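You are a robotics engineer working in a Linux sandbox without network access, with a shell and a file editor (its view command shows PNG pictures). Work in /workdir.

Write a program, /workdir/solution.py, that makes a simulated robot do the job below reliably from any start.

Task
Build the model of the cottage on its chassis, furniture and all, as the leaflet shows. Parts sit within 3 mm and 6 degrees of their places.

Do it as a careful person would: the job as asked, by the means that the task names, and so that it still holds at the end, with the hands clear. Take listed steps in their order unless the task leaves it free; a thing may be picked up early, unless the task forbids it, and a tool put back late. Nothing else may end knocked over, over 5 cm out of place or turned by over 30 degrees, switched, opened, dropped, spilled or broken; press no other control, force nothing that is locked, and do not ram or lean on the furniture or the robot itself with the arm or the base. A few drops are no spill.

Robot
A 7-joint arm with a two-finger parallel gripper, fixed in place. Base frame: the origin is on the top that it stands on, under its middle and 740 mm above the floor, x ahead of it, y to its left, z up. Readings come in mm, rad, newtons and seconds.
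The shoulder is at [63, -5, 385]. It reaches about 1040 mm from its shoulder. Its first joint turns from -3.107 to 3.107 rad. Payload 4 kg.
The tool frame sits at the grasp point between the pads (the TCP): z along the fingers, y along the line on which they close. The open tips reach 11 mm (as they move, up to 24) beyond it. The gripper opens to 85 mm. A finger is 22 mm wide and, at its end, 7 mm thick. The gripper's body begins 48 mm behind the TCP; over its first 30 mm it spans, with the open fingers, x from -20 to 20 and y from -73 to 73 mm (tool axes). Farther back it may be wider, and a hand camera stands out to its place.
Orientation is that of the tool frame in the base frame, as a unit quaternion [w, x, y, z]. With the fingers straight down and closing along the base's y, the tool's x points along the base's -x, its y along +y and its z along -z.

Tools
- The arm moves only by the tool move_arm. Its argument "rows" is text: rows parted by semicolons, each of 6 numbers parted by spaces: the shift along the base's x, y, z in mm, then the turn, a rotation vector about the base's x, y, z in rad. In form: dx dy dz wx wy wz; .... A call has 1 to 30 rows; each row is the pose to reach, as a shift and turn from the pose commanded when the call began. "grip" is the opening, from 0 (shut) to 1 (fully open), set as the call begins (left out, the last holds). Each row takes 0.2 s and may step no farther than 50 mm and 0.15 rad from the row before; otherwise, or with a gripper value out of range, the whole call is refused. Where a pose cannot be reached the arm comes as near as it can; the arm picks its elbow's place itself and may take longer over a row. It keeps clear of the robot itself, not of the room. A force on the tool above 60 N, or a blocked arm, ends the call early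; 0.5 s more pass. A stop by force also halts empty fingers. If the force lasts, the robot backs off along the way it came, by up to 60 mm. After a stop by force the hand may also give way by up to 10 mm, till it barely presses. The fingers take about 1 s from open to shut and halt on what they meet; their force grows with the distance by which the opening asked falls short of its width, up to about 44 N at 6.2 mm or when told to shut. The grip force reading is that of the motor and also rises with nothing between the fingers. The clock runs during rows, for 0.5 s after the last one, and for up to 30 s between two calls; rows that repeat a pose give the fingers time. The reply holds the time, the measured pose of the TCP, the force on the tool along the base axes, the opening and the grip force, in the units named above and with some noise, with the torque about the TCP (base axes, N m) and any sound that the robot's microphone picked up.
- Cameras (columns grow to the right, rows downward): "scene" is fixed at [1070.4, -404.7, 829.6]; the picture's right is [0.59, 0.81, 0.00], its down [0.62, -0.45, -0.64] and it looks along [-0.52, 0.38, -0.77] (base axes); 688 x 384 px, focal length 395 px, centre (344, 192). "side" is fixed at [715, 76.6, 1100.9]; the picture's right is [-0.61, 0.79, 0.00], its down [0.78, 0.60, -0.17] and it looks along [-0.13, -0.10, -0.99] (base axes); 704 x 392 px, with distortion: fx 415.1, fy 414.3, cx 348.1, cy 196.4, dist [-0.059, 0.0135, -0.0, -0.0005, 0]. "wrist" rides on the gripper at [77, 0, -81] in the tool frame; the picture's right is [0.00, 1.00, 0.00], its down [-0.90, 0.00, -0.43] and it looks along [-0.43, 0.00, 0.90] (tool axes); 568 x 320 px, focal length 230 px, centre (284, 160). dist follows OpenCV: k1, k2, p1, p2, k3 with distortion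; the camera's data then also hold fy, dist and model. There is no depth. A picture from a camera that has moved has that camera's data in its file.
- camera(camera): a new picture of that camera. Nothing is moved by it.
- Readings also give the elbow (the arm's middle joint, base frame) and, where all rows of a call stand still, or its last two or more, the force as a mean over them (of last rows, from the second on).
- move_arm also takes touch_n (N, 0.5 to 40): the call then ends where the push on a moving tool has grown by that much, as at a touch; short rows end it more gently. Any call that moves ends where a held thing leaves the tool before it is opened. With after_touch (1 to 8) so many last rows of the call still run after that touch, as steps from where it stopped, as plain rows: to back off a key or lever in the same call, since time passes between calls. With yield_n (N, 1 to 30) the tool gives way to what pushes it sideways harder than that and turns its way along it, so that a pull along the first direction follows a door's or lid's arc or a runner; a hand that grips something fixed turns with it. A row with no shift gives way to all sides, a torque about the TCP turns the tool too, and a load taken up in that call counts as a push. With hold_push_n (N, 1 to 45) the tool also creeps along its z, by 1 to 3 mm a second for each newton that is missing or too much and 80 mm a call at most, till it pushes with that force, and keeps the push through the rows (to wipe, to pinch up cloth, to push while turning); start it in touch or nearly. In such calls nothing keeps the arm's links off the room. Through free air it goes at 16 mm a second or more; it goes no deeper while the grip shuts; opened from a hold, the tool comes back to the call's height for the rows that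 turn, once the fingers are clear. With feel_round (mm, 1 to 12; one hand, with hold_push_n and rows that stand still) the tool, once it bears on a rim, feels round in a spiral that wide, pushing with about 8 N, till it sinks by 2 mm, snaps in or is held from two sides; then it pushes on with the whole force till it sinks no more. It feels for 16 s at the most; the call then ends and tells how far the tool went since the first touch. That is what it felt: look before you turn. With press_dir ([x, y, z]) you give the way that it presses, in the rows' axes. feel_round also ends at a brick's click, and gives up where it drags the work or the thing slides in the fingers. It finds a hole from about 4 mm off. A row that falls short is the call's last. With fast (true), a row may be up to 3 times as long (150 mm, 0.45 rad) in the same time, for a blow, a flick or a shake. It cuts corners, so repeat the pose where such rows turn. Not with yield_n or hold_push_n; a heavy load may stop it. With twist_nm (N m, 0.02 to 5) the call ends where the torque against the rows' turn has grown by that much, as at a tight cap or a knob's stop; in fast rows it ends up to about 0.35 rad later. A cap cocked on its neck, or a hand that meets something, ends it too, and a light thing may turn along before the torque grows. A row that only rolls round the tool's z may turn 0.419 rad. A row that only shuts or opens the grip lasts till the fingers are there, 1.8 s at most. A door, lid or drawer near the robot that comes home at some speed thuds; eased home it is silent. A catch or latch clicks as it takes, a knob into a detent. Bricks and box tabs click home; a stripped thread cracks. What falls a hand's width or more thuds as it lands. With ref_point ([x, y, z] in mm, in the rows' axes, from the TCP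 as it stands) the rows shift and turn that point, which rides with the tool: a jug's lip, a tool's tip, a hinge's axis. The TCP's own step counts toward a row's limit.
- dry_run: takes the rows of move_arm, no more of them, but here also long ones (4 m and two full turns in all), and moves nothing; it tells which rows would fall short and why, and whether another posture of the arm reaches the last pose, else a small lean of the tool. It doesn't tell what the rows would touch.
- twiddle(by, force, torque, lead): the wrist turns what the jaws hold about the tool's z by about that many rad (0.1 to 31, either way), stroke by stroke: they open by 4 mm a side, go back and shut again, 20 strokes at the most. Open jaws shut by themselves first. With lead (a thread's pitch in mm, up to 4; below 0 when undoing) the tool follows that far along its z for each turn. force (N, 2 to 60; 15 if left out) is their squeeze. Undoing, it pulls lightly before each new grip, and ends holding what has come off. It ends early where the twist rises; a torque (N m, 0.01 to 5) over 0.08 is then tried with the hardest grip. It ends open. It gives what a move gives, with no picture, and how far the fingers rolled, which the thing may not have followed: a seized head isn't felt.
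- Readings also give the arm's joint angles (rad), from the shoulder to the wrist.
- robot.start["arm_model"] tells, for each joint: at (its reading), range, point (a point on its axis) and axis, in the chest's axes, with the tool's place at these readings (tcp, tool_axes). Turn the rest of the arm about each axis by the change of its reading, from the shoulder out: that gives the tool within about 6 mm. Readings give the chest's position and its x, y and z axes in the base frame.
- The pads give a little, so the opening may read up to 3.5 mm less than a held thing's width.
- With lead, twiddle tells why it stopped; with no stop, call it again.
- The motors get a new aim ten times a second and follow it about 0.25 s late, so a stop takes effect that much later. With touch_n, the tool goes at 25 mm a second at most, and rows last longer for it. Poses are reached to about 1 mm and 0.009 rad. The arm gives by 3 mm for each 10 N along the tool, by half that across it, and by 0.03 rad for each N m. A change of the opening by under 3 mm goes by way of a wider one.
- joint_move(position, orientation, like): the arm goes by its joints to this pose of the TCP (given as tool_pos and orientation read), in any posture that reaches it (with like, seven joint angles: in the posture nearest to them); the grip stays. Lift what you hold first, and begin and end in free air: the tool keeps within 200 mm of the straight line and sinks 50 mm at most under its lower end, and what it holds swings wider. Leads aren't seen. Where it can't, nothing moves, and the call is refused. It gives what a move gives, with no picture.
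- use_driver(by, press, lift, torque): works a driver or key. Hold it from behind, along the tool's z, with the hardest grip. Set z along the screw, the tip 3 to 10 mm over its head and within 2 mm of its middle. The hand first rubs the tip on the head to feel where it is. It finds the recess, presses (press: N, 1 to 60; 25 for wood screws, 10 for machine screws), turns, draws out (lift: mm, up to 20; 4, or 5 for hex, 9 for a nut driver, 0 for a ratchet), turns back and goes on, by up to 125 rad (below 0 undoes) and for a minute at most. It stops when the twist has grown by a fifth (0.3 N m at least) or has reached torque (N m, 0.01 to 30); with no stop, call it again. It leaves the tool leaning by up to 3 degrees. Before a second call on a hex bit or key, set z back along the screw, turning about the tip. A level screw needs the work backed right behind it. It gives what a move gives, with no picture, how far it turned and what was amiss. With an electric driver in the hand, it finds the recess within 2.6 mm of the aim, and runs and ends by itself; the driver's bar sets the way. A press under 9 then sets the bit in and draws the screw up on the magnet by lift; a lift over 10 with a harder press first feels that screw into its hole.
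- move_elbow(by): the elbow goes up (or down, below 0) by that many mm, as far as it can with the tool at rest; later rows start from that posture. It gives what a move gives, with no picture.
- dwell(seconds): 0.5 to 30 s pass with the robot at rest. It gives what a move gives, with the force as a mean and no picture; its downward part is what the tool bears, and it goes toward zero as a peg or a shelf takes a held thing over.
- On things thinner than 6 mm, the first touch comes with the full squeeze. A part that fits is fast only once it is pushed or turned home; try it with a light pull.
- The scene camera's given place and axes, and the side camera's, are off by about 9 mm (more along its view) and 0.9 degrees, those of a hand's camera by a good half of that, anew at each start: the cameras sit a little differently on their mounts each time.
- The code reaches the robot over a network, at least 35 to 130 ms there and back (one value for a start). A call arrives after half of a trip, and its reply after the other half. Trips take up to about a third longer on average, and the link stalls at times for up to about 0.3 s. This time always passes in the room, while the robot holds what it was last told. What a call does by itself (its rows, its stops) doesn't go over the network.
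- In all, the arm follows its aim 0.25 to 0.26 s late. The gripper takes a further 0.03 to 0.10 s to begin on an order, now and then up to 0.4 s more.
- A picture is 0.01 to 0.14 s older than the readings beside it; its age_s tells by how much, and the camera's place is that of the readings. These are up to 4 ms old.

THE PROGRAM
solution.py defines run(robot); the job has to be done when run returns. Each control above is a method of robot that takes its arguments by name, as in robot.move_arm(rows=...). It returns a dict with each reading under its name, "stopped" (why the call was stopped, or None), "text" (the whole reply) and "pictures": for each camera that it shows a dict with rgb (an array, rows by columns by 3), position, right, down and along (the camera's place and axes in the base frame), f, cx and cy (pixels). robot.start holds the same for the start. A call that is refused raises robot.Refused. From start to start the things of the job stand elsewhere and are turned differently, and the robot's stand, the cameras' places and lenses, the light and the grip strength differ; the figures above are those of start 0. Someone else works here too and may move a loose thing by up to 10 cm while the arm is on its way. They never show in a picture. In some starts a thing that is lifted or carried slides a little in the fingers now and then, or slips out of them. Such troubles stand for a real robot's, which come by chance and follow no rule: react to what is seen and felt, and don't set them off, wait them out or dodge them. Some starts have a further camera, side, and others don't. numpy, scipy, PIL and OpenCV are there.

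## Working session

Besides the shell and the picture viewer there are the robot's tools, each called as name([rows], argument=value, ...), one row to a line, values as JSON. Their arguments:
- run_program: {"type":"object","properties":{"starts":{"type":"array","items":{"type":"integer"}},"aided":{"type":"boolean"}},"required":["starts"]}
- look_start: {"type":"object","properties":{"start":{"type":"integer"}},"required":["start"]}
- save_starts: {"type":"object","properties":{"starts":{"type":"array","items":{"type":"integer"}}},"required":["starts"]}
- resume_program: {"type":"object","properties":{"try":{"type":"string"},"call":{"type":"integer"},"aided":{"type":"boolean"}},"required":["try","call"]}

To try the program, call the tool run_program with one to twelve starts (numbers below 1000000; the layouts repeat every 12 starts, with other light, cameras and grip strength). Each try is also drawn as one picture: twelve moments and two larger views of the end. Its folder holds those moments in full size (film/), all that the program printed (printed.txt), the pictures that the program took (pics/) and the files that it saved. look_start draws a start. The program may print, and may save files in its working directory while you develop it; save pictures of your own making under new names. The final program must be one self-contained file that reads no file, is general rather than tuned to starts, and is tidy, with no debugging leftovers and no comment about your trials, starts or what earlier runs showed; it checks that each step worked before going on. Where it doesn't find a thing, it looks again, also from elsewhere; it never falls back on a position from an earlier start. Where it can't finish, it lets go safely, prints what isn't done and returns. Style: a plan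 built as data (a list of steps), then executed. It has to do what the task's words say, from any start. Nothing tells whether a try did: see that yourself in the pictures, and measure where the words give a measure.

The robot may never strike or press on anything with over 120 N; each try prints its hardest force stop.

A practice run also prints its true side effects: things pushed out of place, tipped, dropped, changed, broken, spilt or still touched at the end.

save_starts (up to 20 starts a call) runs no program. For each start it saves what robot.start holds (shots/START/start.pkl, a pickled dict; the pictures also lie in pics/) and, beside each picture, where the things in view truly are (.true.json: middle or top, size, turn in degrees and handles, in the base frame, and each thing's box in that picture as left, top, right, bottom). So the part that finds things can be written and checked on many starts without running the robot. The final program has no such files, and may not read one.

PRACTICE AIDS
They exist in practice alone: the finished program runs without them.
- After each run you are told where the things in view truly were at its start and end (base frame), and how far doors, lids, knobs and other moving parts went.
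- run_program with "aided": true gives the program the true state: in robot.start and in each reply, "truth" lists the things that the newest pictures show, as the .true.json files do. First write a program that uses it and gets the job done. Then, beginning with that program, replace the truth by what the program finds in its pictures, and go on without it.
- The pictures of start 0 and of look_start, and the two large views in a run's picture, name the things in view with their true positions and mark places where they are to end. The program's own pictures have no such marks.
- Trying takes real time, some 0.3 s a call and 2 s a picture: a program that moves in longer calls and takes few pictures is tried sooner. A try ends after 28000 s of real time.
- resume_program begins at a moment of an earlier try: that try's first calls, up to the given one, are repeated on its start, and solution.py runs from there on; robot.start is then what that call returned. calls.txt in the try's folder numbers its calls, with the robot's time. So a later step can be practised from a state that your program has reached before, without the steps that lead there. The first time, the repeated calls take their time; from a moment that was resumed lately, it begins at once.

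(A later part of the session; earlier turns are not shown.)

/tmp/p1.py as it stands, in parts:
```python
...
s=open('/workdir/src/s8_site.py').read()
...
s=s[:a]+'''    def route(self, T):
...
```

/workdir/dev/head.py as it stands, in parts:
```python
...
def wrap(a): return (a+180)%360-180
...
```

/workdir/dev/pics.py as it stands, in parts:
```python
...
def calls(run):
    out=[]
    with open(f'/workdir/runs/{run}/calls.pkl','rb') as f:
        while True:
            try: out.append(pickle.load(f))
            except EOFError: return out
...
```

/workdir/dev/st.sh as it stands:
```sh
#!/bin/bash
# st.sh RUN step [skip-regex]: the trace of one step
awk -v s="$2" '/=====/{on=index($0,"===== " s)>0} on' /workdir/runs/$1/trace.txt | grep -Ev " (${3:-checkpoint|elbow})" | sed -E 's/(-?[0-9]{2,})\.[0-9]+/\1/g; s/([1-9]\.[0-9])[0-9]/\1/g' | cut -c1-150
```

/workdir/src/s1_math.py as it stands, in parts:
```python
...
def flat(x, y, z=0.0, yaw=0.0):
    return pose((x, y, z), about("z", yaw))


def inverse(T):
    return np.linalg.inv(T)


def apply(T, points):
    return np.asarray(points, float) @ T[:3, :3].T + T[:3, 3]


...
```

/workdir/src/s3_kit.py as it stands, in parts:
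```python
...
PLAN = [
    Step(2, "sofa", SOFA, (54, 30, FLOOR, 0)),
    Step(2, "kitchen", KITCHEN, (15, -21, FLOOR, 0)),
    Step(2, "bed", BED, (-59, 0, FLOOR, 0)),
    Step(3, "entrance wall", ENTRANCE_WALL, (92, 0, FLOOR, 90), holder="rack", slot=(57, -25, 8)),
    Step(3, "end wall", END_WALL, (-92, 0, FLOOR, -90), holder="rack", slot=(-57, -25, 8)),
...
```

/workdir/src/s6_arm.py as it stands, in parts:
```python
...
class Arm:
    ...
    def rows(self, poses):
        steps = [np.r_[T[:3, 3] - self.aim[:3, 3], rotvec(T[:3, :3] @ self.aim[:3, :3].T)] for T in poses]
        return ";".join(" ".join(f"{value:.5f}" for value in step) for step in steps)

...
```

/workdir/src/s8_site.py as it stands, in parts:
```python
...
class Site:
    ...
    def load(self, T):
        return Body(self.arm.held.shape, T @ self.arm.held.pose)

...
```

run_program(starts=[192,193,194,195,196,197,198,199,200,201,202,203], aided=true)

```text
start 192: the program ran to its end; ended at 1180 s after 652 calls; force stops 0; side effects: none; picture: runs/028_start192/film.png
truly, at the start (base frame, mm): model chassis middle [465.0, -106.0, 23.0], turned 136.0 degrees; long wall middle [650.0, -383.0, 48.0], turned 144.0 degrees; notched wall middle [682.0, -338.0, 48.0], turned 144.0 degrees; end wall middle [760.0, -328.0, 48.0], turned 144.0 degrees; entrance wall middle [668.0, -260.0, 48.0], turned 144.0 degrees; partition wall middle [793.0, -283.0, 44.0], turned 144.0 degrees; porch railing middle [701.0, -216.0, 28.0], turned 144.0 degrees; outset window middle [430.0, 138.0, 19.0], turned -44.0 degrees; model bed middle [703.0, -65.0, 18.0], turned 121.0 degrees; model kitchen middle [647.0, 17.0, 18.0], turned 160.0 degrees; model sofa middle [519.0, 58.0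, 17.0], turned -173.0 degrees; porch post middle [354.0, 161.0, 47.0], turned 125.0 degrees; porch post middle [318.0, 136.0, 47.0], turned 125.0 degrees; porch post middle [328.0, 197.0, 47.0], turned 125.0 degrees; porch post middle [292.0, 172.0, 47.0], turned 125.0 degrees; main roof middle [221.0, 60.0, 27.0], turned 143.0 degrees
truly, at the end (base frame, mm): model chassis middle [465.0, -106.0, 23.0], turned 136.0 degrees; long wall middle [437.0, -156.0, 75.0], turned -44.0 degrees; notched wall middle [505.0, -86.0, 75.0], turned 136.0 degrees; end wall middle [536.0, -186.0, 75.0], turned 46.0 degrees; entrance wall middle [403.0, -57.0, 75.0], turned -134.0 degrees; partition wall middle [487.0, -138.0, 71.0], turned -134.0 degrees; porch railing middle [361.0, -16.0, 55.0], turned -134.0 degrees; outset window middle [499.0, -71.0, 95.0], turned 136.0 degrees; model bed middle [512.0, -163.0, 54.0], turned 136.0 degrees; model kitchen middle [473.0, -96.0, 54.0], turned 136.0 degrees; model sofa middle [411.0, -106.0, 53.0], turned 136.0 degrees; porch post middle [393.0, 17.0, 75.0], turned 136.0 degrees; porch post middle [423.0, -12.0, 75.0], turned 136.0 degrees; porch post middle [329.0, -49.0, 75.0], turned 46.0 degrees; porch post middle [359.0, -79.0, 75.0], turned 45.0 degrees; main roof middle [470.0, -119.0, 135.0], turned 136.0 degrees
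railing: it slipped from the fingers; trying again
post 1: it slipped from the fingers; trying again
window: the fingers did not close on it; trying again
main roof: it slipped from the fingers; trying again

start 193: the program ran to its end; ended at 1328 s after 760 calls; force stops 0; side effects: none; picture: runs/028_start193/film.png
truly, at the start (base frame, mm): model chassis middle [448.0, -129.0, 23.0], turned 136.0 degrees; long wall middle [627.0, -379.0, 48.0], turned 137.0 degrees; notched wall middle [664.0, -338.0, 48.0], turned 137.0 degrees; end wall middle [744.0, -337.0, 48.0], turned 137.0 degrees; entrance wall middle [660.0, -259.0, 48.0], turned 137.0 degrees; partition wall middle [781.0, -296.0, 44.0], turned 137.0 degrees; porch railing middle [697.0, -219.0, 28.0], turned 137.0 degrees; outset window middle [527.0, 101.0, 19.0], turned 68.0 degrees; model bed middle [842.0, -196.0, 18.0], turned 49.0 degrees; model kitchen middle [731.0, -112.0, 18.0], turned 86.0 degrees; model sofa middle [494.0, 148.0, 17.0], turned 69.0 degrees; porch post middle [331.0, 161.0, 47.0], turned 141.0 degrees; porch post middle [304.0, 127.0, 47.0], turned 141.0 degrees; porch post middle [297.0, 189.0, 47.0], turned 141.0 degrees; porch post middle [269.0, 155.0, 47.0], turned 141.0 degrees; main roof middle [190.0, 95.0, 27.0], turned 137.0 degrees
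truly, at the end (base frame, mm): model chassis middle [448.0, -129.0, 23.0], turned 136.0 degrees; long wall middle [420.0, -179.0, 75.0], turned -44.0 degrees; notched wall middle [487.0, -110.0, 75.0], turned 136.0 degrees; end wall middle [520.0, -209.0, 75.0], turned 46.0 degrees; entrance wall middle [387.0, -81.0, 75.0], turned -134.0 degrees; partition wall middle [471.0, -161.0, 71.0], turned -134.0 degrees; porch railing middle [344.0, -39.0, 55.0], turned -134.0 degrees; outset window middle [480.0, -95.0, 95.0], turned 136.0 degrees; model bed middle [496.0, -186.0, 54.0], turned 136.0 degrees; model kitchen middle [456.0, -119.0, 54.0], turned 136.0 degrees; model sofa middle [393.0, -129.0, 53.0], turned 136.0 degrees; porch post middle [312.0, -73.0, 75.0], turned 136.0 degrees; porch post middle [376.0, -7.0, 75.0], turned 136.0 degrees; porch post middle [342.0, -102.0, 75.0], turned 46.0 degrees; porch post middle [406.0, -35.0, 75.0], turned 136.0 degrees; main roof middle [453.0, -144.0, 135.0], turned 137.0 degrees
long wall: it slipped from the fingers; trying again
long wall: it does not go into its place; trying again
porch roof: it slipped from the fingers; trying again

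start 194: the program ran to its end; ended at 515 s after 274 calls; force stops 0; side effects: none; picture: runs/028_start194/film.png
truly, at the start (base frame, mm): model chassis middle [435.0, -80.0, 23.0], turned 137.0 degrees; long wall middle [675.0, -372.0, 48.0], turned 130.0 degrees; notched wall middle [717.0, -336.0, 48.0], turned 130.0 degrees; end wall middle [796.0, -344.0, 48.0], turned 130.0 degrees; entrance wall middle [722.0, -257.0, 48.0], turned 130.0 degrees; partition wall middle [838.0, -309.0, 44.0], turned 130.0 degrees; porch railing middle [764.0, -222.0, 28.0], turned 130.0 degrees; outset window middle [473.0, 129.0, 19.0], turned -16.0 degrees; model bed middle [646.0, -54.0, 18.0], turned 83.0 degrees; model kitchen middle [608.0, 64.0, 18.0], turned -75.0 degrees; model sofa middle [494.0, 45.0, 17.0], turned 17.0 degrees; porch post middle [374.0, 169.0, 47.0], turned 118.0 degrees; porch post middle [335.0, 148.0, 47.0], turned 118.0 degrees; porch post middle [353.0, 208.0, 47.0], turned 118.0 degrees; porch post middle [314.0, 187.0, 47.0], turned 118.0 degrees; main roof middle [202.0, 100.0, 27.0], turned 139.0 degrees
truly, at the end (base frame, mm): model chassis middle [435.0, -80.0, 23.0], turned 137.0 degrees; long wall middle [410.0, -129.0, 141.0], turned 47.0 degrees; notched wall middle [473.0, -61.0, 75.0], turned 137.0 degrees; end wall middle [508.0, -159.0, 75.0], turned 47.0 degrees; entrance wall middle [373.0, -34.0, 75.0], turned -133.0 degrees; partition wall middle [458.0, -113.0, 71.0], turned -133.0 degrees; porch railing middle [764.0, -222.0, 28.0], turned 130.0 degrees; outset window middle [473.0, 129.0, 19.0], turned -16.0 degrees; model bed middle [484.0, -137.0, 54.0], turned 137.0 degrees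; model kitchen middle [442.0, -71.0, 54.0], turned 137.0 degrees; model sofa middle [380.0, -82.0, 53.0], turned 137.0 degrees; porch post middle [374.0, 169.0, 47.0], turned 118.0 degrees; porch post middle [335.0, 148.0, 47.0], turned 118.0 degrees; porch post middle [353.0, 208.0, 47.0], turned 118.0 degrees; porch post middle [314.0, 187.0, 47.0], turned 118.0 degrees; main roof middle [202.0, 100.0, 27.0], turned 139.0 degrees
long wall: it slipped from the fingers; trying again
long wall: it does not go into its place; trying again
long wall: there is no room to put it down; trying again
long wall: there is no room to put it down; trying again
long wall: there is no room to put it down; trying again
long wall: there is no room to put it down; trying again
long wall: there is no room to put it down; trying again
long wall: there is no room to put it down; trying again
long wall: there is no room to put it down; trying again
long wall: there is no room to put it down; trying again
long wall: there is no room to put it down; trying again
long wall: there is no room to put it down; trying again
long wall: there is no room to put it down; trying again
long wall: there is no room to put it down; trying again
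long wall: there is no room to put it down; trying again
long wall: there is no room to put it down; trying again
long wall: there is no room to put it down; trying again
long wall: there is no room to put it down; trying again
long wall: there is no room to put it down; trying again
long wall: there is no room to put it down; trying again
long wall: there is no room to put it down; trying again
GIVEN UP long wall
Stopped: given up with it in the hand. Not in place: long wall, railing, post 1, post 2, post 3, post 4, window, porch roof, main roof, steps, chimney.

start 195: the program ran to its end; ended at 971 s after 545 calls; force stops 0; side effects: none; picture: runs/028_start195/film.png
truly, at the start (base frame, mm): model chassis middle [307.0, -317.0, 23.0], turned 90.0 degrees; long wall middle [225.0, -639.0, 48.0], turned 92.0 degrees; notched wall middle [280.0, -637.0, 48.0], turned 92.0 degrees; end wall middle [337.0, -691.0, 48.0], turned 92.0 degrees; entrance wall middle [333.0, -577.0, 48.0], turned 92.0 degrees; partition wall middle [392.0, -689.0, 44.0], turned 92.0 degrees; porch railing middle [388.0, -575.0, 28.0], turned 92.0 degrees; outset window middle [449.0, -271.0, 19.0], turned -154.0 degrees; model bed middle [475.0, -543.0, 18.0], turned -85.0 degrees; model kitchen middle [171.0, -370.0, 18.0], turned 85.0 degrees; model sofa middle [488.0, -82.0, 17.0], turned -117.0 degrees; porch post middle [399.0, -93.0, 47.0], turned 90.0 degrees; porch post middle [355.0, -93.0, 47.0], turned 90.0 degrees; porch post middle [399.0, -49.0, 47.0], turned 90.0 degrees; porch post middle [355.0, -49.0, 47.0], turned 90.0 degrees; main roof middle [233.0, 3.0, 27.0], turned 92.0 degrees
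truly, at the end (base frame, mm): model chassis middle [307.0, -317.0, 23.0], turned 90.0 degrees; long wall middle [251.0, -332.0, 75.0], turned -90.0 degrees; notched wall middle [347.0, -332.0, 75.0], turned 90.0 degrees; end wall middle [299.0, -424.0, 75.0], turned 0.0 degrees; entrance wall middle [299.0, -240.0, 75.0], turned -180.0 degrees; partition wall middle [299.0, -356.0, 71.0], turned -180.0 degrees; porch railing middle [298.0, -180.0, 55.0], turned -179.0 degrees; outset window middle [353.0, -317.0, 95.0], turned 90.0 degrees; model bed middle [299.0, -391.0, 54.0], turned 90.0 degrees; model kitchen middle [319.0, -316.0, 54.0], turned 90.0 degrees; model sofa middle [269.0, -278.0, 53.0], turned 90.0 degrees; porch post middle [345.0, -180.0, 75.0], turned 90.0 degrees; porch post middle [345.0, -222.0, 75.0], turned 90.0 degrees; porch post middle [253.0, -180.0, 75.0], turned 90.0 degrees; porch post middle [253.0, -222.0, 75.0], turned 0.0 degrees; main roof middle [299.0, -332.0, 135.0], turned 90.0 degrees
bed: it slipped from the fingers; trying again
long wall: it slipped from the fingers; trying again

start 196: the program ran to its end; ended at 1100 s after 643 calls; force stops 0; side effects: none; picture: runs/028_start196/film.png
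truly, at the start (base frame, mm): model chassis middle [298.0, 364.0, 23.0], turned 96.0 degrees; long wall middle [312.0, 45.0, 48.0], turned 95.0 degrees; notched wall middle [367.0, 49.0, 48.0], turned 95.0 degrees; end wall middle [426.0, -3.0, 48.0], turned 95.0 degrees; entrance wall middle [417.0, 111.0, 48.0], turned 95.0 degrees; partition wall middle [481.0, 2.0, 44.0], turned 95.0 degrees; porch railing middle [472.0, 115.0, 28.0], turned 95.0 degrees; outset window middle [444.0, 416.0, 19.0], turned 60.0 degrees; model bed middle [448.0, 245.0, 18.0], turned 156.0 degrees; model kitchen middle [515.0, 413.0, 18.0], turned 98.0 degrees; model sofa middle [447.0, 344.0, 17.0], turned -146.0 degrees; porch post middle [459.0, 621.0, 47.0], turned 101.0 degrees; porch post middle [416.0, 613.0, 47.0], turned 101.0 degrees; porch post middle [451.0, 664.0, 47.0], turned 101.0 degrees; porch post middle [408.0, 656.0, 47.0], turned 101.0 degrees; main roof middle [291.0, 687.0, 27.0], turned 97.0 degrees
truly, at the end (base frame, mm): model chassis middle [298.0, 364.0, 23.0], turned 96.0 degrees; long wall middle [245.0, 344.0, 75.0], turned -84.0 degrees; notched wall middle [340.0, 353.0, 75.0], turned 96.0 degrees; end wall middle [301.0, 257.0, 75.0], turned 6.0 degrees; entrance wall middle [283.0, 440.0, 75.0], turned -174.0 degrees; partition wall middle [294.0, 324.0, 71.0], turned -174.0 degrees; porch railing middle [277.0, 499.0, 55.0], turned -174.0 degrees; outset window middle [344.0, 368.0, 95.0], turned 96.0 degrees; model bed middle [298.0, 289.0, 54.0], turned 96.0 degrees; model kitchen middle [311.0, 366.0, 54.0], turned 96.0 degrees; model sofa middle [257.0, 399.0, 53.0], turned 96.0 degrees; porch post middle [323.0, 504.0, 75.0],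 turned 96.0 degrees; porch post middle [327.0, 462.0, 75.0], turned 96.0 degrees; porch post middle [231.0, 495.0, 75.0], turned 96.0 degrees; porch post middle [235.0, 453.0, 75.0], turned -84.0 degrees; main roof middle [292.0, 349.0, 135.0], turned 96.0 degrees
notched wall: it slipped from the fingers; trying again
steps: it slipped from the fingers; trying again
steps: the fingers did not close on it; trying again

start 197: the program ran to its end; ended at 1108 s after 621 calls; force stops 0; side effects: none; picture: runs/028_start197/film.png
truly, at the start (base frame, mm): model chassis middle [318.0, 356.0, 23.0], turned 90.0 degrees; long wall middle [302.0, -24.0, 48.0], turned 114.0 degrees; notched wall middle [352.0, -1.0, 48.0], turned 114.0 degrees; end wall middle [426.0, -31.0, 48.0], turned 114.0 degrees; entrance wall middle [379.0, 73.0, 48.0], turned 114.0 degrees; partition wall middle [476.0, -8.0, 44.0], turned 114.0 degrees; porch railing middle [429.0, 96.0, 28.0], turned 114.0 degrees; outset window middle [502.0, 405.0, 19.0], turned 4.0 degrees; model bed middle [480.0, 509.0, 18.0], turned -162.0 degrees; model kitchen middle [494.0, 343.0, 18.0], turned 99.0 degrees; model sofa middle [486.0, 776.0, 17.0], turned 111.0 degrees; porch post middle [467.0, 571.0, 47.0], turned 87.0 degrees; porch post middle [423.0, 574.0, 47.0], turned 87.0 degrees; porch post middle [470.0, 615.0, 47.0], turned 87.0 degrees; porch post middle [426.0, 618.0, 47.0], turned 87.0 degrees; main roof middle [228.0, 696.0, 27.0], turned 89.0 degrees
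truly, at the end (base frame, mm): model chassis middle [318.0, 356.0, 23.0], turned 90.0 degrees; long wall middle [262.0, 341.0, 75.0], turned -90.0 degrees; notched wall middle [359.0, 341.0, 75.0], turned 90.0 degrees; end wall middle [311.0, 249.0, 75.0], turned 0.0 degrees; entrance wall middle [310.0, 433.0, 75.0], turned -180.0 degrees; partition wall middle [311.0, 317.0, 71.0], turned -180.0 degrees; porch railing middle [309.0, 493.0, 55.0], turned -180.0 degrees; outset window middle [364.0, 356.0, 95.0], turned 90.0 degrees; model bed middle [311.0, 282.0, 54.0], turned 90.0 degrees; model kitchen middle [330.0, 357.0, 54.0], turned 90.0 degrees; model sofa middle [280.0, 395.0, 53.0], turned 90.0 degrees; porch post middle [355.0, 493.0, 75.0], turned 90.0 degrees; porch post middle [356.0, 451.0, 75.0], turned 90.0 degrees; porch post middle [263.0, 493.0, 75.0], turned 90.0 degrees; porch post middle [263.0, 451.0, 75.0], turned -180.0 degrees; main roof middle [311.0, 342.0, 135.0], turned 90.0 degrees
entrance wall: it slipped from the fingers; trying again
railing: it slipped from the fingers; trying again
main roof: it slipped from the fingers; trying again

start 198: the program ran to its end; ended at 1030 s after 608 calls; force stops 0; side effects: none; picture: runs/028_start198/film.png
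truly, at the start (base frame, mm): model chassis middle [467.0, -92.0, 23.0], turned 146.0 degrees; long wall middle [593.0, -420.0, 48.0], turned 132.0 degrees; notched wall middle [634.0, -383.0, 48.0], turned 132.0 degrees; end wall middle [713.0, -389.0, 48.0], turned 132.0 degrees; entrance wall middle [637.0, -304.0, 48.0], turned 132.0 degrees; partition wall middle [754.0, -353.0, 44.0], turned 132.0 degrees; porch railing middle [678.0, -267.0, 28.0], turned 132.0 degrees; outset window middle [637.0, -4.0, 19.0], turned -25.0 degrees; model bed middle [444.0, 198.0, 18.0], turned -121.0 degrees; model kitchen middle [717.0, -100.0, 18.0], turned 73.0 degrees; model sofa middle [592.0, 56.0, 17.0], turned -94.0 degrees; porch post middle [378.0, 165.0, 47.0], turned 146.0 degrees; porch post middle [354.0, 128.0, 47.0], turned 146.0 degrees; porch post middle [342.0, 189.0, 47.0], turned 146.0 degrees; porch post middle [317.0, 153.0, 47.0], turned 146.0 degrees; main roof middle [218.0, 91.0, 27.0], turned 139.0 degrees
truly, at the end (base frame, mm): model chassis middle [467.0, -92.0, 23.0], turned 146.0 degrees; long wall middle [448.0, -147.0, 75.0], turned -34.0 degrees; notched wall middle [502.0, -68.0, 75.0], turned 146.0 degrees; end wall middle [552.0, -159.0, 75.0], turned 56.0 degrees; entrance wall middle [399.0, -55.0, 75.0], turned -124.0 degrees; partition wall middle [495.0, -120.0, 71.0], turned -124.0 degrees; porch railing middle [349.0, -22.0, 55.0], turned 56.0 degrees; outset window middle [493.0, -55.0, 95.0], turned 146.0 degrees; model bed middle [524.0, -141.0, 54.0], turned 146.0 degrees; model kitchen middle [474.0, -81.0, 54.0], turned 146.0 degrees; model sofa middle [414.0, -102.0, 53.0], turned 146.0 degrees; porch post middle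 [323.0, -60.0, 75.0], turned 146.0 degrees; porch post middle [375.0, 16.0, 75.0], turned 146.0 degrees; porch post middle [358.0, -84.0, 75.0], turned 56.0 degrees; porch post middle [410.0, -8.0, 75.0], turned 146.0 degrees; main roof middle [475.0, -107.0, 135.0], turned 146.0 degrees
sofa: it slipped from the fingers; trying again
partition: it slipped from the fingers; trying again

start 199: the program ran to its end; ended at 2019 s after 1067 calls; force stops 0; side effects: mc back on the floor; picture: runs/028_start199/film.png
truly, at the start (base frame, mm): model chassis middle [237.0, -388.0, 23.0], turned 97.0 degrees; long wall middle [190.0, -726.0, 48.0], turned 102.0 degrees; notched wall middle [244.0, -714.0, 48.0], turned 102.0 degrees; end wall middle [310.0, -758.0, 48.0], turned 102.0 degrees; entrance wall middle [285.0, -647.0, 48.0], turned 102.0 degrees; partition wall middle [363.0, -746.0, 44.0], turned 102.0 degrees; porch railing middle [339.0, -635.0, 28.0], turned 102.0 degrees; outset window middle [484.0, -201.0, 19.0], turned 102.0 degrees; model bed middle [461.0, -484.0, 18.0], turned -90.0 degrees; model kitchen middle [409.0, -408.0, 18.0], turned 64.0 degrees; model sofa middle [410.0, -261.0, 17.0], turned -101.0 degrees; porch post middle [360.0, -176.0, 47.0], turned 83.0 degrees; porch post middle [316.0, -170.0, 47.0], turned 83.0 degrees; porch post middle [365.0, -132.0, 47.0], turned 83.0 degrees; porch post middle [322.0, -126.0, 47.0], turned 83.0 degrees; main roof middle [202.0, -35.0, 27.0], turned 86.0 degrees
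truly, at the end (base frame, mm): model chassis middle [237.0, -388.0, 23.0], turned 97.0 degrees; long wall middle [590.0, -573.0, -737.0], turned -17.0 degrees; notched wall middle [279.0, -398.0, 75.0], turned 97.0 degrees; end wall middle [241.0, -495.0, 75.0], turned 7.0 degrees; entrance wall middle [220.0, -313.0, 75.0], turned -173.0 degrees; partition wall middle [233.0, -428.0, 71.0], turned -174.0 degrees; porch railing middle [213.0, -253.0, 55.0], turned -173.0 degrees; outset window middle [283.0, -383.0, 95.0], turned 97.0 degrees; model bed middle [237.0, -462.0, 54.0], turned 97.0 degrees; model kitchen middle [250.0, -385.0, 54.0], turned 97.0 degrees; model sofa middle [195.0, -353.0, 53.0], turned 97.0 degrees; porch post middle [259.0, -247.0, 75.0], turned 97.0 degrees; porch post middle [264.0, -289.0, 75.0], turned 7.0 degrees; porch post middle [168.0, -258.0, 75.0], turned 7.0 degrees; porch post middle [172.0, -300.0, 75.0], turned 96.0 degrees; main roof middle [232.0, -404.0, 135.0], turned 97.0 degrees
long wall: it slipped from the fingers; trying again
GIVEN UP long wall
post 3: it slipped from the fingers; trying again

start 200: the program ran to its end; ended at 1008 s after 597 calls; force stops 0; side effects: none; picture: runs/028_start200/film.png
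truly, at the start (base frame, mm): model chassis middle [235.0, -392.0, 23.0], turned 89.0 degrees; long wall middle [157.0, -715.0, 48.0], turned 80.0 degrees; notched wall middle [211.0, -725.0, 48.0], turned 80.0 degrees; end wall middle [256.0, -790.0, 48.0], turned 80.0 degrees; entrance wall middle [275.0, -678.0, 48.0], turned 80.0 degrees; partition wall middle [310.0, -799.0, 44.0], turned 80.0 degrees; porch railing middle [329.0, -687.0, 28.0], turned 80.0 degrees; outset window middle [390.0, -286.0, 19.0], turned -47.0 degrees; model bed middle [434.0, -454.0, 18.0], turned 124.0 degrees; model kitchen middle [388.0, -545.0, 18.0], turned -168.0 degrees; model sofa middle [303.0, -190.0, 17.0], turned 5.0 degrees; porch post middle [418.0, -166.0, 47.0], turned 91.0 degrees; porch post middle [374.0, -167.0, 47.0], turned 91.0 degrees; porch post middle [417.0, -122.0, 47.0], turned 91.0 degrees; porch post middle [373.0, -123.0, 47.0], turned 91.0 degrees; main roof middle [227.0, -57.0, 27.0], turned 96.0 degrees
truly, at the end (base frame, mm): model chassis middle [235.0, -392.0, 23.0], turned 90.0 degrees; long wall middle [178.0, -407.0, 75.0], turned -90.0 degrees; notched wall middle [275.0, -407.0, 75.0], turned 90.0 degrees; end wall middle [226.0, -499.0, 75.0], turned 0.0 degrees; entrance wall middle [227.0, -315.0, 75.0], turned 180.0 degrees; partition wall middle [226.0, -431.0, 71.0], turned 180.0 degrees; porch railing middle [227.0, -255.0, 55.0], turned -180.0 degrees; outset window middle [280.0, -392.0, 95.0], turned 90.0 degrees; model bed middle [226.0, -466.0, 54.0], turned 89.0 degrees; model kitchen middle [247.0, -391.0, 54.0], turned 89.0 degrees; model sofa middle [197.0, -353.0, 53.0], turned 89.0 degrees; porch post middle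 [274.0, -256.0, 75.0], turned 90.0 degrees; porch post middle [273.0, -298.0, 75.0], turned 90.0 degrees; porch post middle [181.0, -255.0, 75.0], turned 89.0 degrees; porch post middle [182.0, -297.0, 75.0], turned 0.0 degrees; main roof middle [226.0, -407.0, 135.0], turned 90.0 degrees
entrance wall: it slipped from the fingers; trying again
notched wall: it slipped from the fingers; trying again

start 201: the program ran to its end; ended at 1925 s after 1058 calls; force stops 0; side effects: none; picture: runs/028_start201/film.png
truly, at the start (base frame, mm): model chassis middle [218.0, -367.0, 23.0], turned 93.0 degrees; long wall middle [170.0, -713.0, 48.0], turned 100.0 degrees; notched wall middle [224.0, -703.0, 48.0], turned 100.0 degrees; end wall middle [288.0, -750.0, 48.0], turned 100.0 degrees; entrance wall middle [269.0, -638.0, 48.0], turned 100.0 degrees; partition wall middle [343.0, -741.0, 44.0], turned 100.0 degrees; porch railing middle [323.0, -628.0, 28.0], turned 100.0 degrees; outset window middle [367.0, -368.0, 19.0], turned -71.0 degrees; model bed middle [362.0, -445.0, 18.0], turned -174.0 degrees; model kitchen middle [437.0, -706.0, 18.0], turned -1.0 degrees; model sofa middle [438.0, -410.0, 17.0], turned -31.0 degrees; porch post middle [404.0, -189.0, 47.0], turned 108.0 degrees; porch post middle [362.0, -203.0, 47.0], turned 108.0 degrees; porch post middle [391.0, -147.0, 47.0], turned 108.0 degrees; porch post middle [349.0, -161.0, 47.0], turned 108.0 degrees; main roof middle [202.0, -34.0, 27.0], turned 81.0 degrees
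truly, at the end (base frame, mm): model chassis middle [215.0, -366.0, 23.0], turned 94.0 degrees; long wall middle [160.0, -385.0, 75.0], turned -86.0 degrees; notched wall middle [256.0, -379.0, 75.0], turned 94.0 degrees; end wall middle [214.0, -474.0, 75.0], turned 4.0 degrees; entrance wall middle [202.0, -290.0, 75.0], turned -176.0 degrees; partition wall middle [210.0, -406.0, 71.0], turned -176.0 degrees; porch railing middle [197.0, -230.0, 55.0], turned -176.0 degrees; outset window middle [260.0, -363.0, 95.0], turned 94.0 degrees; model bed middle [212.0, -440.0, 54.0], turned 94.0 degrees; model kitchen middle [227.0, -365.0, 54.0], turned 94.0 degrees; model sofa middle [174.0, -330.0, 53.0], turned 94.0 degrees; porch post middle [244.0, -227.0, 75.0], turned 94.0 degrees; porch post middle [246.0, -269.0, 75.0], turned 94.0 degrees; porch post middle [152.0, -233.0, 75.0], turned 94.0 degrees; porch post middle [155.0, -275.0, 75.0], turned 94.0 degrees; main roof middle [208.0, -382.0, 135.0], turned 94.0 degrees
end wall: it slipped from the fingers; trying again
long wall: it slipped from the fingers; trying again

start 202: the program ran to its end; ended at 1006 s after 575 calls; force stops 0; side effects: none; picture: runs/028_start202/film.png
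truly, at the start (base frame, mm): model chassis middle [267.0, -322.0, 23.0], turned 87.0 degrees; long wall middle [219.0, -637.0, 48.0], turned 85.0 degrees; notched wall middle [273.0, -641.0, 48.0], turned 85.0 degrees; end wall middle [324.0, -703.0, 48.0], turned 85.0 degrees; entrance wall middle [333.0, -589.0, 48.0], turned 85.0 degrees; partition wall middle [379.0, -707.0, 44.0], turned 85.0 degrees; porch railing middle [388.0, -593.0, 28.0], turned 85.0 degrees; outset window middle [430.0, -483.0, 19.0], turned 180.0 degrees; model bed middle [482.0, -735.0, 18.0], turned -169.0 degrees; model kitchen middle [486.0, -176.0, 18.0], turned -172.0 degrees; model sofa middle [518.0, -311.0, 17.0], turned -73.0 degrees; porch post middle [474.0, -98.0, 47.0], turned 83.0 degrees; porch post middle [431.0, -93.0, 47.0], turned 83.0 degrees; porch post middle [479.0, -54.0, 47.0], turned 83.0 degrees; porch post middle [436.0, -49.0, 47.0], turned 83.0 degrees; main roof middle [227.0, -1.0, 27.0], turned 118.0 degrees
truly, at the end (base frame, mm): model chassis middle [266.0, -322.0, 23.0], turned 87.0 degrees; long wall middle [210.0, -334.0, 75.0], turned -93.0 degrees; notched wall middle [306.0, -339.0, 75.0], turned 87.0 degrees; end wall middle [253.0, -428.0, 75.0], turned -3.0 degrees; entrance wall middle [263.0, -244.0, 75.0], turned 177.0 degrees; partition wall middle [257.0, -360.0, 71.0], turned 177.0 degrees; porch railing middle [265.0, -184.0, 55.0], turned 177.0 degrees; outset window middle [312.0, -324.0, 95.0], turned 87.0 degrees; model bed middle [254.0, -395.0, 54.0], turned 87.0 degrees; model kitchen middle [279.0, -321.0, 54.0], turned 87.0 degrees; model sofa middle [231.0, -281.0, 53.0], turned 87.0 degrees; porch post middle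 [311.0, -187.0, 75.0], turned 87.0 degrees; porch post middle [310.0, -229.0, 75.0], turned 87.0 degrees; porch post middle [220.0, -182.0, 75.0], turned -4.0 degrees; porch post middle [218.0, -224.0, 75.0], turned -3.0 degrees; main roof middle [258.0, -336.0, 135.0], turned 87.0 degrees
notched wall: it slipped from the fingers; trying again
railing: it slipped from the fingers; trying again

start 203: the program ran to its end; ended at 1062 s after 595 calls; force stops 0; side effects: none; picture: runs/028_start203/film.png
truly, at the start (base frame, mm): model chassis middle [312.0, -345.0, 23.0], turned 90.0 degrees; long wall middle [252.0, -636.0, 48.0], turned 83.0 degrees; notched wall middle [307.0, -643.0, 48.0], turned 83.0 degrees; end wall middle [354.0, -706.0, 48.0], turned 83.0 degrees; entrance wall middle [369.0, -593.0, 48.0], turned 83.0 degrees; partition wall middle [409.0, -713.0, 44.0], turned 83.0 degrees; porch railing middle [423.0, -600.0, 28.0], turned 83.0 degrees; outset window middle [183.0, -217.0, 19.0], turned -152.0 degrees; model bed middle [456.0, -464.0, 18.0], turned 112.0 degrees; model kitchen middle [474.0, -315.0, 18.0], turned 38.0 degrees; model sofa middle [471.0, -202.0, 17.0], turned 41.0 degrees; porch post middle [418.0, -71.0, 47.0], turned 73.0 degrees; porch post middle [376.0, -58.0, 47.0], turned 73.0 degrees; porch post middle [431.0, -29.0, 47.0], turned 73.0 degrees; porch post middle [389.0, -16.0, 47.0], turned 73.0 degrees; main roof middle [238.0, -51.0, 27.0], turned 80.0 degrees
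truly, at the end (base frame, mm): model chassis middle [312.0, -345.0, 23.0], turned 90.0 degrees; long wall middle [256.0, -360.0, 75.0], turned -90.0 degrees; notched wall middle [353.0, -360.0, 75.0], turned 90.0 degrees; end wall middle [304.0, -452.0, 75.0], turned 0.0 degrees; entrance wall middle [304.0, -268.0, 75.0], turned -180.0 degrees; partition wall middle [304.0, -384.0, 71.0], turned 180.0 degrees; porch railing middle [304.0, -208.0, 55.0], turned 0.0 degrees; outset window middle [359.0, -344.0, 95.0], turned 90.0 degrees; model bed middle [304.0, -419.0, 54.0], turned 90.0 degrees; model kitchen middle [325.0, -344.0, 54.0], turned 90.0 degrees; model sofa middle [274.0, -306.0, 53.0], turned 90.0 degrees; porch post middle [350.0, -208.0, 75.0], turned 90.0 degrees; porch post middle [350.0, -250.0, 75.0], turned -1.0 degrees; porch post middle [258.0, -208.0, 75.0], turned 0.0 degrees; porch post middle [258.0, -250.0, 75.0], turned 90.0 degrees; main roof middle [307.0, -359.0, 135.0], turned 90.0 degrees
notched wall: it slipped from the fingers; trying again
post 3: it slipped from the fingers; trying again
```

```bash
cd /workdir; for r in runs/028_*; do echo "-- ${r: -3} $(grep -c INJECTED $r/trace.txt) inj, $(grep -c 'TROUBLE it slipped' $r/trace.txt) slips, $(grep -c SLID $r/trace.txt) slid; $(grep -E 'END|WATCH' $r/trace.txt)"; sed 's/; trying again//' $r/printed.txt | uniq -c | tr -s ' ' | tr '\n' ';' | cut -c1-500; echo; done
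```

```text
-- 192 2 inj, 3 slips, 2 slid; #652 END 0 1180.50 75.71
 1 railing: it slipped from the fingers; 1 post 1: it slipped from the fingers; 1 window: the fingers did not close on it; 1 main roof: it slipped from the fingers;

-- 193 2 inj, 2 slips, 0 slid; #760 END 0 1327.60 84.00
 1 long wall: it slipped from the fingers; 1 long wall: it does not go into its place; 1 porch roof: it slipped from the fingers;

-- 194 1 inj, 1 slips, 0 slid; #274 END 11 515.20 36.56
 1 long wall: it slipped from the fingers; 1 long wall: it does not go into its place; 19 long wall: there is no room to put it down; 1 GIVEN UP long wall; 1 Stopped: given up with it in the hand. Not in place: long wall, railing, post 1, post 2, post 3, post 4, window, porch roof, main roof, steps, chimney.;

-- 195 2 inj, 2 slips, 0 slid; #545 END 0 971.20 52.59
 1 bed: it slipped from the fingers; 1 long wall: it slipped from the fingers;

-- 196 2 inj, 2 slips, 0 slid; #643 END 0 1099.70 61.25
 1 notched wall: it slipped from the fingers; 1 steps: it slipped from the fingers; 1 steps: the fingers did not close on it;

-- 197 2 inj, 3 slips, 3 slid; #621 END 0 1108.30 70.19
 1 entrance wall: it slipped from the fingers; 1 railing: it slipped from the fingers; 1 main roof: it slipped from the fingers;

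-- 198 2 inj, 2 slips, 0 slid; #608 END 0 1029.50 56.61
 1 sofa: it slipped from the fingers; 1 partition: it slipped from the fingers;

-- 199 2 inj, 2 slips, 0 slid; #1067 END 0 2019.10 393.93
 1 long wall: it slipped from the fingers; 1 GIVEN UP long wall; 1 post 3: it slipped from the fingers;

-- 200 2 inj, 2 slips, 0 slid; #597 END 0 1007.60 74.68
 1 entrance wall: it slipped from the fingers; 1 notched wall: it slipped from the fingers;

-- 201 2 inj, 2 slips, 0 slid; #1058 END 0 1924.60 236.09
 1 end wall: it slipped from the fingers; 1 long wall: it slipped from the fingers;

-- 202 2 inj, 2 slips, 1 slid; #575 END 0 1005.90 53.40
 1 notched wall: it slipped from the fingers; 1 railing: it slipped from the fingers;

-- 203 2 inj, 2 slips, 1 slid; #595 END 0 1061.70 53.43
 1 notched wall: it slipped from the fingers; 1 post 3: it slipped from the fingers;
```

```bash
cd /workdir; cat > dev/acc.py <<'E'
exec(open('/workdir/dev/lib.py').read())
NAMES={'model sofa':'sofa','model kitchen':'kitchen','model bed':'bed','partition wall':'partition','porch railing':'railing','outset window':'window'}
S={s.name:s for s in PLAN}; rows=collections.defaultdict(list)
for d in sorted(glob.glob('/workdir/runs/'+sys.argv[1]+'_*')):
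    f=open(d+'/calls.pkl','rb'); last=None
    while True:
        try: n,kw,r=pickle.load(f)
        except Exception: break
        if r.get('truth') and any(t['name']=='model chassis' for t in r['truth']) and len(r['truth'])>12: last=r['truth']
    c=[t for t in last if t['name']=='model chassis'][0]; H=flat(*c['centre'][:2],0,c['yaw'])@flat(-15,8)
    for t in last:
        n=NAMES.get(t['name'],t['name'])
        if n in S:
            p=apply(inverse(H),np.array(t['centre'],float)); e=p[:2]-S[n].place[:2]
            if np.abs(e).max()<20: rows[n].append((*e,wrap(t['yaw']-c['yaw']-S[n].place[3]+45)%90-45,int(d[-3:])))
for n,v in rows.items():
    v=np.array(v); print(f'{n:14}', 'mean',v[:,:3].mean(0),'max',np.hypot(v[:,0],v[:,1]).max().round(1), (v[:,:2].round(1).tolist() if n in('window','main roof') else ''))
E
python dev/acc.py 028; dev/st.sh 028_start203 "main roof"; dev/st.sh 028_start194 "long wall" "checkpoint|elbow|no room"
```

```text
long wall      mean [ 0.12 -0.43  0.  ] max 3.1 
notched wall   mean [-0.1  -0.51  0.  ] max 2.2 
end wall       mean [-0.07  0.08  0.  ] max 1.1 
entrance wall  mean [ 0.15 -0.24  0.  ] max 1.6 
partition      mean [ 0.04 -0.12 -0.08] max 1.2 
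railing        mean [ 0.06 -0.02  0.09] max 1.3 
window         mean [-0.06 -1.06  0.  ] max 3.6 [[-0.1, -3.6], [0.6, -1.5], [0.0, -0.9], [-0.8, -1.0], [0.0, -0.9], [-0.9, -0.1], [-0.6, -1.1], [0.0, 0.2], [-0.1, 0.1], [0.4, -0.9], [1.0, -1.9]]
bed            mean [-0.01  0.18 -0.08] max 1.2 
kitchen        mean [ 0.97  0.48 -0.08] max 1.9 
sofa           mean [ 0.04 -0.11 -0.08] max 1.0 
main roof      mean [ 0.54 -0.73  0.09] max 3.2 [[2.4, -2.1], [1.0, -0.7], [0.0, 0.0], [0.7, -0.5], [1.0, -1.0], [-0.0, -0.0], [-0.3, -1.1], [0.0, 1.0], [-0.5, 0.1], [0.6, -0.7], [1.0, -3.0]]
#511 ===== main roof 931 51
#511 plan 30 30 44 0.00 [0.00 0.00 15] place 1.0
#519 sight main roof 0.54 215 0.00 [-0.52 0.14 0.00 0.00 0.00 0.08]
#522 grip [-0.53 0.90 0.17 0.05 0.09 0.14] 43 44
#532 slide 1.2 1.2 [-0.32 0.38 -0.64] 0.91 true [0.40 0.40 0.40 -0.00 0.00]
#532 sight chassis 0.65 437 0.00 [0.11 0.04 0.00 0.00 0.00 -0.08]
#535 slide 1.3 1.3 [-0.25 -0.71 2.9] 1.8 true [0.40 0.60 -0.40 0.00 0.00]
#535 sight chassis 0.56 47 0.00 [-0.64 -1.0 0.00 0.00 0.00 0.24]
#538 down [0.33 -0.27 0.41 -0.02 -0.08 -0.03] True
#539 push [0.31 -0.46 0.31 -0.00 -0.06 -0.11] 
#543 sight chassis 0.52 317 0.00 [1.0 -0.29 0.00 0.00 0.00 -0.41]
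#547 sits [0.62 0.61 0.43 0.62 0.47] 363 [-0.60 -0.43 0.98 -0.65 -0.26 0.13] True 2 true [-1.2 -0.50 0.90 0.30 0.00]
#211 ===== long wall 391 24
#211 plan 0.00 0.00 6 0.00 [0.00 0.00 15] place 1.0
#214 sight rack 0.74 379 0.00 [-0.77 0.04 0.00 0.00 0.00 0.09]
#217 grip [0.47 -0.02 0.40 -0.16 0.20 0.13] 6.1 6
#220 INJECTED 6
#220 TROUBLE it slipped from the fingers
#220 FALLEN [616 -305 125]
#236 fallen 40 0.45 0.77 [643 -283 20] 6
#242 best 0.48 0.82 [643 -283 20] 9
#242 FOUND [643 -283 20] 91 [-0.05 -0.85 -0.07 -1.5 0.00 -0.07] true [-0.60 -0.80 1.2 -0.40 90]
#242 plan 30 60 78 0.00 [0.00 0.00 15] slot 0.00
#249 sight long wall 0.75 186 0.00 [0.11 0.00 -0.45 0.00 0.02 -0.00]
#253 grip [0.11 0.08 -0.10 -0.01 0.03 -0.17] 78 78
#261 slide 1.1 1.1 [0.31 0.07 -0.32] 0.32 true [0.20 0.40 -0.30 -1.2 90]
#261 sight chassis 0.00 0 0.00 [0.00 0.00 0.00 0.00 0.00 -0.00]
#264 slide 1.1 1.1 [0.33 0.11 0.46] 0.31 true [0.70 0.60 0.30 4.1 90]
#264 sight chassis 0.74 62 0.00 [-1.0 -0.79 0.00 0.00 0.00 -0.26]
#267 down [10 0.08 -0.26 0.14 -0.06 -0.16] True
#268 push [9.8 -3.5 0.78 -1.0 0.23 0.41] chest axes: [[1.0, 0.0, 0.0001], [0.0, 1.0, -0.0001], [-0.0001, 0.0001, 1.0]]
#269 TROUBLE it does not go into its place
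#269 GIVEN UP long wall
#274 END 11 515 36
```

```bash
cd /workdir; dev/st.sh 028_start199 "long wall" "checkpoint|elbow|best" | head -34; echo; dev/st.sh 028_start193 "long wall" "checkpoint|elbow|best|sight|slide" | head -34; echo;  dev/st.sh 028_start201 "long wall" "checkpoint|elbow|best|sight|slide|fallen|dragged" | head -40
```

```text
#205 ===== long wall 389 23
#205 plan 5.0 5.0 6 0.00 [0.00 0.00 15] place 1.0
#208 sight rack 0.79 358 0.00 [-0.49 0.01 0.00 0.00 0.00 -0.01]
#212 grip [0.42 -0.13 0.50 0.12 -0.10 -0.13] 6.0 6
#215 INJECTED 6
#215 TROUBLE it slipped from the fingers
#215 FALLEN [193 -645 130]
#231 fallen 40 0.38 0.73 [230 -637 20] 6
#237 FOUND [229 -637 20] 91 [-0.10 -0.53 0.06 -1.3 -0.04 0.05] true [-0.90 -0.70 1.4 -0.30 90]
#237 plan 30 60 78 0.00 [0.00 0.00 15] slot 0.00
#248 sight long wall 0.68 224 0.00 [-0.16 0.00 -0.51 -0.00 0.09 -0.00]
#252 grip [-0.20 0.15 -0.52 -0.19 -0.07 0.11] 78 78
#262 slide 1.5 1.5 [0.16 -0.08 -0.08] 0.08 true [1.1 -0.30 0.10 -16 90]
#262 sight chassis 0.81 202 0.00 [0.17 -0.04 0.00 0.00 0.00 0.04]
#265 slide 1.6 1.6 [0.15 -0.08 -0.09] 0.08 true [0.80 -0.00 0.20 -17 90]
#265 sight chassis 0.79 108 0.00 [-0.09 -0.09 0.00 0.00 0.00 -0.18]
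#268 down [0.44 -0.02 -0.71 0.31 -0.05 0.19] True
#269 push [0.07 -0.20 -0.95 0.15 0.01 0.45] 
#272 plan 30 60 6.0 0.00 [0.00 0.00 15] table 1.0
#285 sight long wall 0.72 124 0.00 [0.00 -1.4 0.61 -0.71 0.00 -0.00]
#289 grip [0.30 0.10 0.14 0.03 -0.02 -0.03] 6.0 6.0
#300 slide 1.6 1.6 [-0.13 0.53 0.58] 0.19 true [0.10 0.50 -1.8 -0.50 0.00]
#301 put [-0.65 -0.28 2.3 -0.13 0.53 -0.10] True
#302 put pressed [-0.56 -0.31 2.3 0.10 0.66 -0.05]
#305 plan 5.0 5.0 6 0.00 [0.00 0.00 15] place 1.0
#316 sight long wall 0.00 96 0.00 [0.00 0.00 0.00 0.00 0.00 0.00]
#318 sight long wall 0.00 212 0.00 [0.00 0.00 0.00 0.00 0.00 0.00]
#338 locate long wall 0.06 0.15 0.18 [377 -660 0.00] -70 10
#340 locate long wall 0.16 0.33 0.47 [371 -645 0.00] 100 11
#342 locate long wall 0.30 0.24 0.52 [377 -667 0.00] -71 12
#344 locate long wall 0.26 0.24 0.47 [381 -693 0.00] -78 13
#356 fallen 40 0.17 0.28 [379 -665 42] 6
#363 fallen 140 0.07 0.29 [380 -683 42] 9
#369 FOUND [335 -683 22] 99 [0.00 -0.00 0.00 0.00 -0.00 0.00] true [-56 285 52 -5.5 0.00]

#205 ===== long wall 380 22
#205 plan 0.00 0.00 6 0.00 [0.00 0.00 15] place 1.0
#213 grip [-0.26 -0.02 -0.40 0.00 0.00 0.05] 6.1 6
#216 INJECTED 7
#216 TROUBLE it slipped from the fingers
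#216 FALLEN [569 -317 126]
#232 fallen 40 0.42 0.78 [586 -289 21] 6
#238 FOUND [586 -289 20] 91 [-0.06 -0.60 0.04 -1.3 0.01 -0.11] true [0.40 -0.10 1.3 -0.20 90]
#238 shove True [586 -298 48] 0.00 [14 -58 0.00]
#244 pressed [-0.86 0.40 -0.09] True
#245 dragged [6.9 -18 -0.19] [-0.70 1.5 6.3] None
#246 dragged [9.9 -38 -0.19] [-1.9 2.6 4.9] None
#247 dragged [14 -58 -0.09] [-1.3 1.0 5.6] None
#248 FALLEN [599 -357 64]
#265 fallen 40 0.45 0.82 [597 -347 20] 6
#272 FOUND [597 -347 20] 91 [0.10 -0.83 -0.14 -1.8 0.07 -0.08] true [0.00 -0.90 1.4 0.30 90]
#272 plan 30 60 78 0.00 [0.00 0.00 15] slot 0.00
#292 fallen 40 0.39 0.68 [659 -305 20] 6
#299 FOUND [660 -314 20] 92 [0.00 -1.1 0.04 -2.1 -0.00 0.01] true [-0.10 -1.0 1.3 0.40 90]
#299 plan 30 60 78 0.00 [0.00 0.00 15] slot 0.00
#310 grip [-0.01 -0.50 -0.28 0.12 -0.04 0.07] 78 78
#326 down [9.4 -0.49 0.34 -0.11 0.09 -0.18] True
#327 push [6.8 0.61 0.37 -0.60 0.09 0.14] chest axes: [[1.0, 0.0, 0.0001], [0.0, 1.0, 0.0], [-0.0001, 0.0, 1.0]]
#328 TROUBLE it does not go into its place
#341 put [0.04 -0.64 -0.28 -0.03 0.18 0.10] True
#344 FALLEN [628 5.2 78]
#362 fallen 40 0.63 0.81 [657 -22 2.5] 6
#368 FOUND [657 -23 2.1] 89 [0.24 0.96 0.22 0.20 0.06 -0.23] true [-0.50 0.20 0.80 -0.10 90]
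#368 plan 30 60 78 0.00 [0.00 0.00 15] slot 0.00
#381 grip [-0.01 0.59 0.07 0.10 0.27 0.13] 78 78
#399 down [10 -0.25 -0.01 -0.14 0.21 -0.21] True
#400 push [-2.6 0.13 -0.10 0.17 0.16 0.54] stopped in row 4: it sank and bears again, or is held from two sides; the commanded pose is now the measure
#403 plan 30 60 6.0 0.00 [0.00 0.00 15] table 1.0
#414 plan 30 60 6.0 0.00 [0.00 0.00 15] table 1.0

#279 ===== long wall 498 57
#279 plan 0.00 0.00 6 0.00 [0.00 0.00 15] place 1.0
#287 grip [0.26 0.05 -0.00 -0.16 -0.01 0.20] 6.0 6
#290 INJECTED 21
#290 TROUBLE it slipped from the fingers
#290 FALLEN [163 -424 215]
#312 FOUND [123 -387 26] 51 [0.00 0.00 0.00 0.00 -0.00 0.00] true [0.50 -0.40 -0.00 -0.10 51]
#312 shove False [127 -269 43] 15 [-17 -203 0.00]
#319 pushed [-19 -202 0.31] None
#320 FALLEN [104 -471 62]
#341 FOUND [109 -459 12] 78 [-0.00 -0.00 0.00 0.00 -0.00 0.00] true [0.20 -1.0 0.20 0.20 78]
#341 shove True [109 -467 40] 0.00 [7.6 -39 0.00]
#346 pressed [0.79 0.47 1.8] True
#349 FALLEN [117 -506 59]
#376 FOUND [116 -498 13] 76 [0.00 0.00 0.00 -0.00 0.00 -0.00] true [0.80 -0.80 -0.30 -0.60 77]
#376 shove True [120 -500 42] 12 [13 15 1.5]
#381 pressed [-0.62 -0.26 -0.57] True
#383 FALLEN [130 -484 57]
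#407 FOUND [127 -485 14] 72 [0.00 -0.00 0.00 0.00 -0.00 -0.00] true [-0.20 -0.50 -0.40 -0.40 73]
#407 shove False [121 -376 32] 0.00 [1.2 -23 0.00]
#414 pushed [1.0 -23 -1.0] None
#415 FALLEN [122 -401 52]
#440 FOUND [120 -506 14] 73 [0.00 -0.00 0.00 0.00 0.00 -0.00] true [0.10 -0.10 -1.0 0.20 75]
#440 shove True [120 -498 41] 0.00 [0.35 20 0.00]
#445 pressed [0.32 -0.84 1.5] True
#447 FALLEN [121 -477 60]
#472 FOUND [120 -486 13] 73 [0.00 0.00 0.00 -0.00 0.00 -0.00] true [0.60 0.10 -0.10 -0.30 75]
#472 shove True [124 -488 42] 12 [11 -16 1.5]
#477 pressed [0.46 -0.38 0.53] True
#479 FALLEN [132 -503 59]
#501 FOUND [127 -503 14] 72 [0.00 0.00 0.00 0.00 -0.00 0.00] true [0.10 -0.50 -0.50 -0.10 72]
#501 shove False [174 -612 44] 0.00 [-9.3 22 0.00]
#507 pushed [-9.2 21 0.96] None
#508 FALLEN [164 -590 65]
#529 FOUND [115 -487 12] 74 [0.00 0.00 0.00 -0.00 -0.00 0.00] true [0.60 -0.20 -0.80 0.00 76]
#529 plan 21 15 68 0.00 [0.00 0.00 15] table 0.00
#537 grip [0.49 0.36 -0.23 -0.12 -0.14 0.02] 68 68
#543 put [-0.71 -1.2 -0.04 0.18 0.17 -0.01] True
#546 plan 30 60 78 0.00 [0.00 0.00 15] slot 0.00
#557 grip [-0.15 0.14 -0.03 -0.05 0.12 -0.15] 77 78
```

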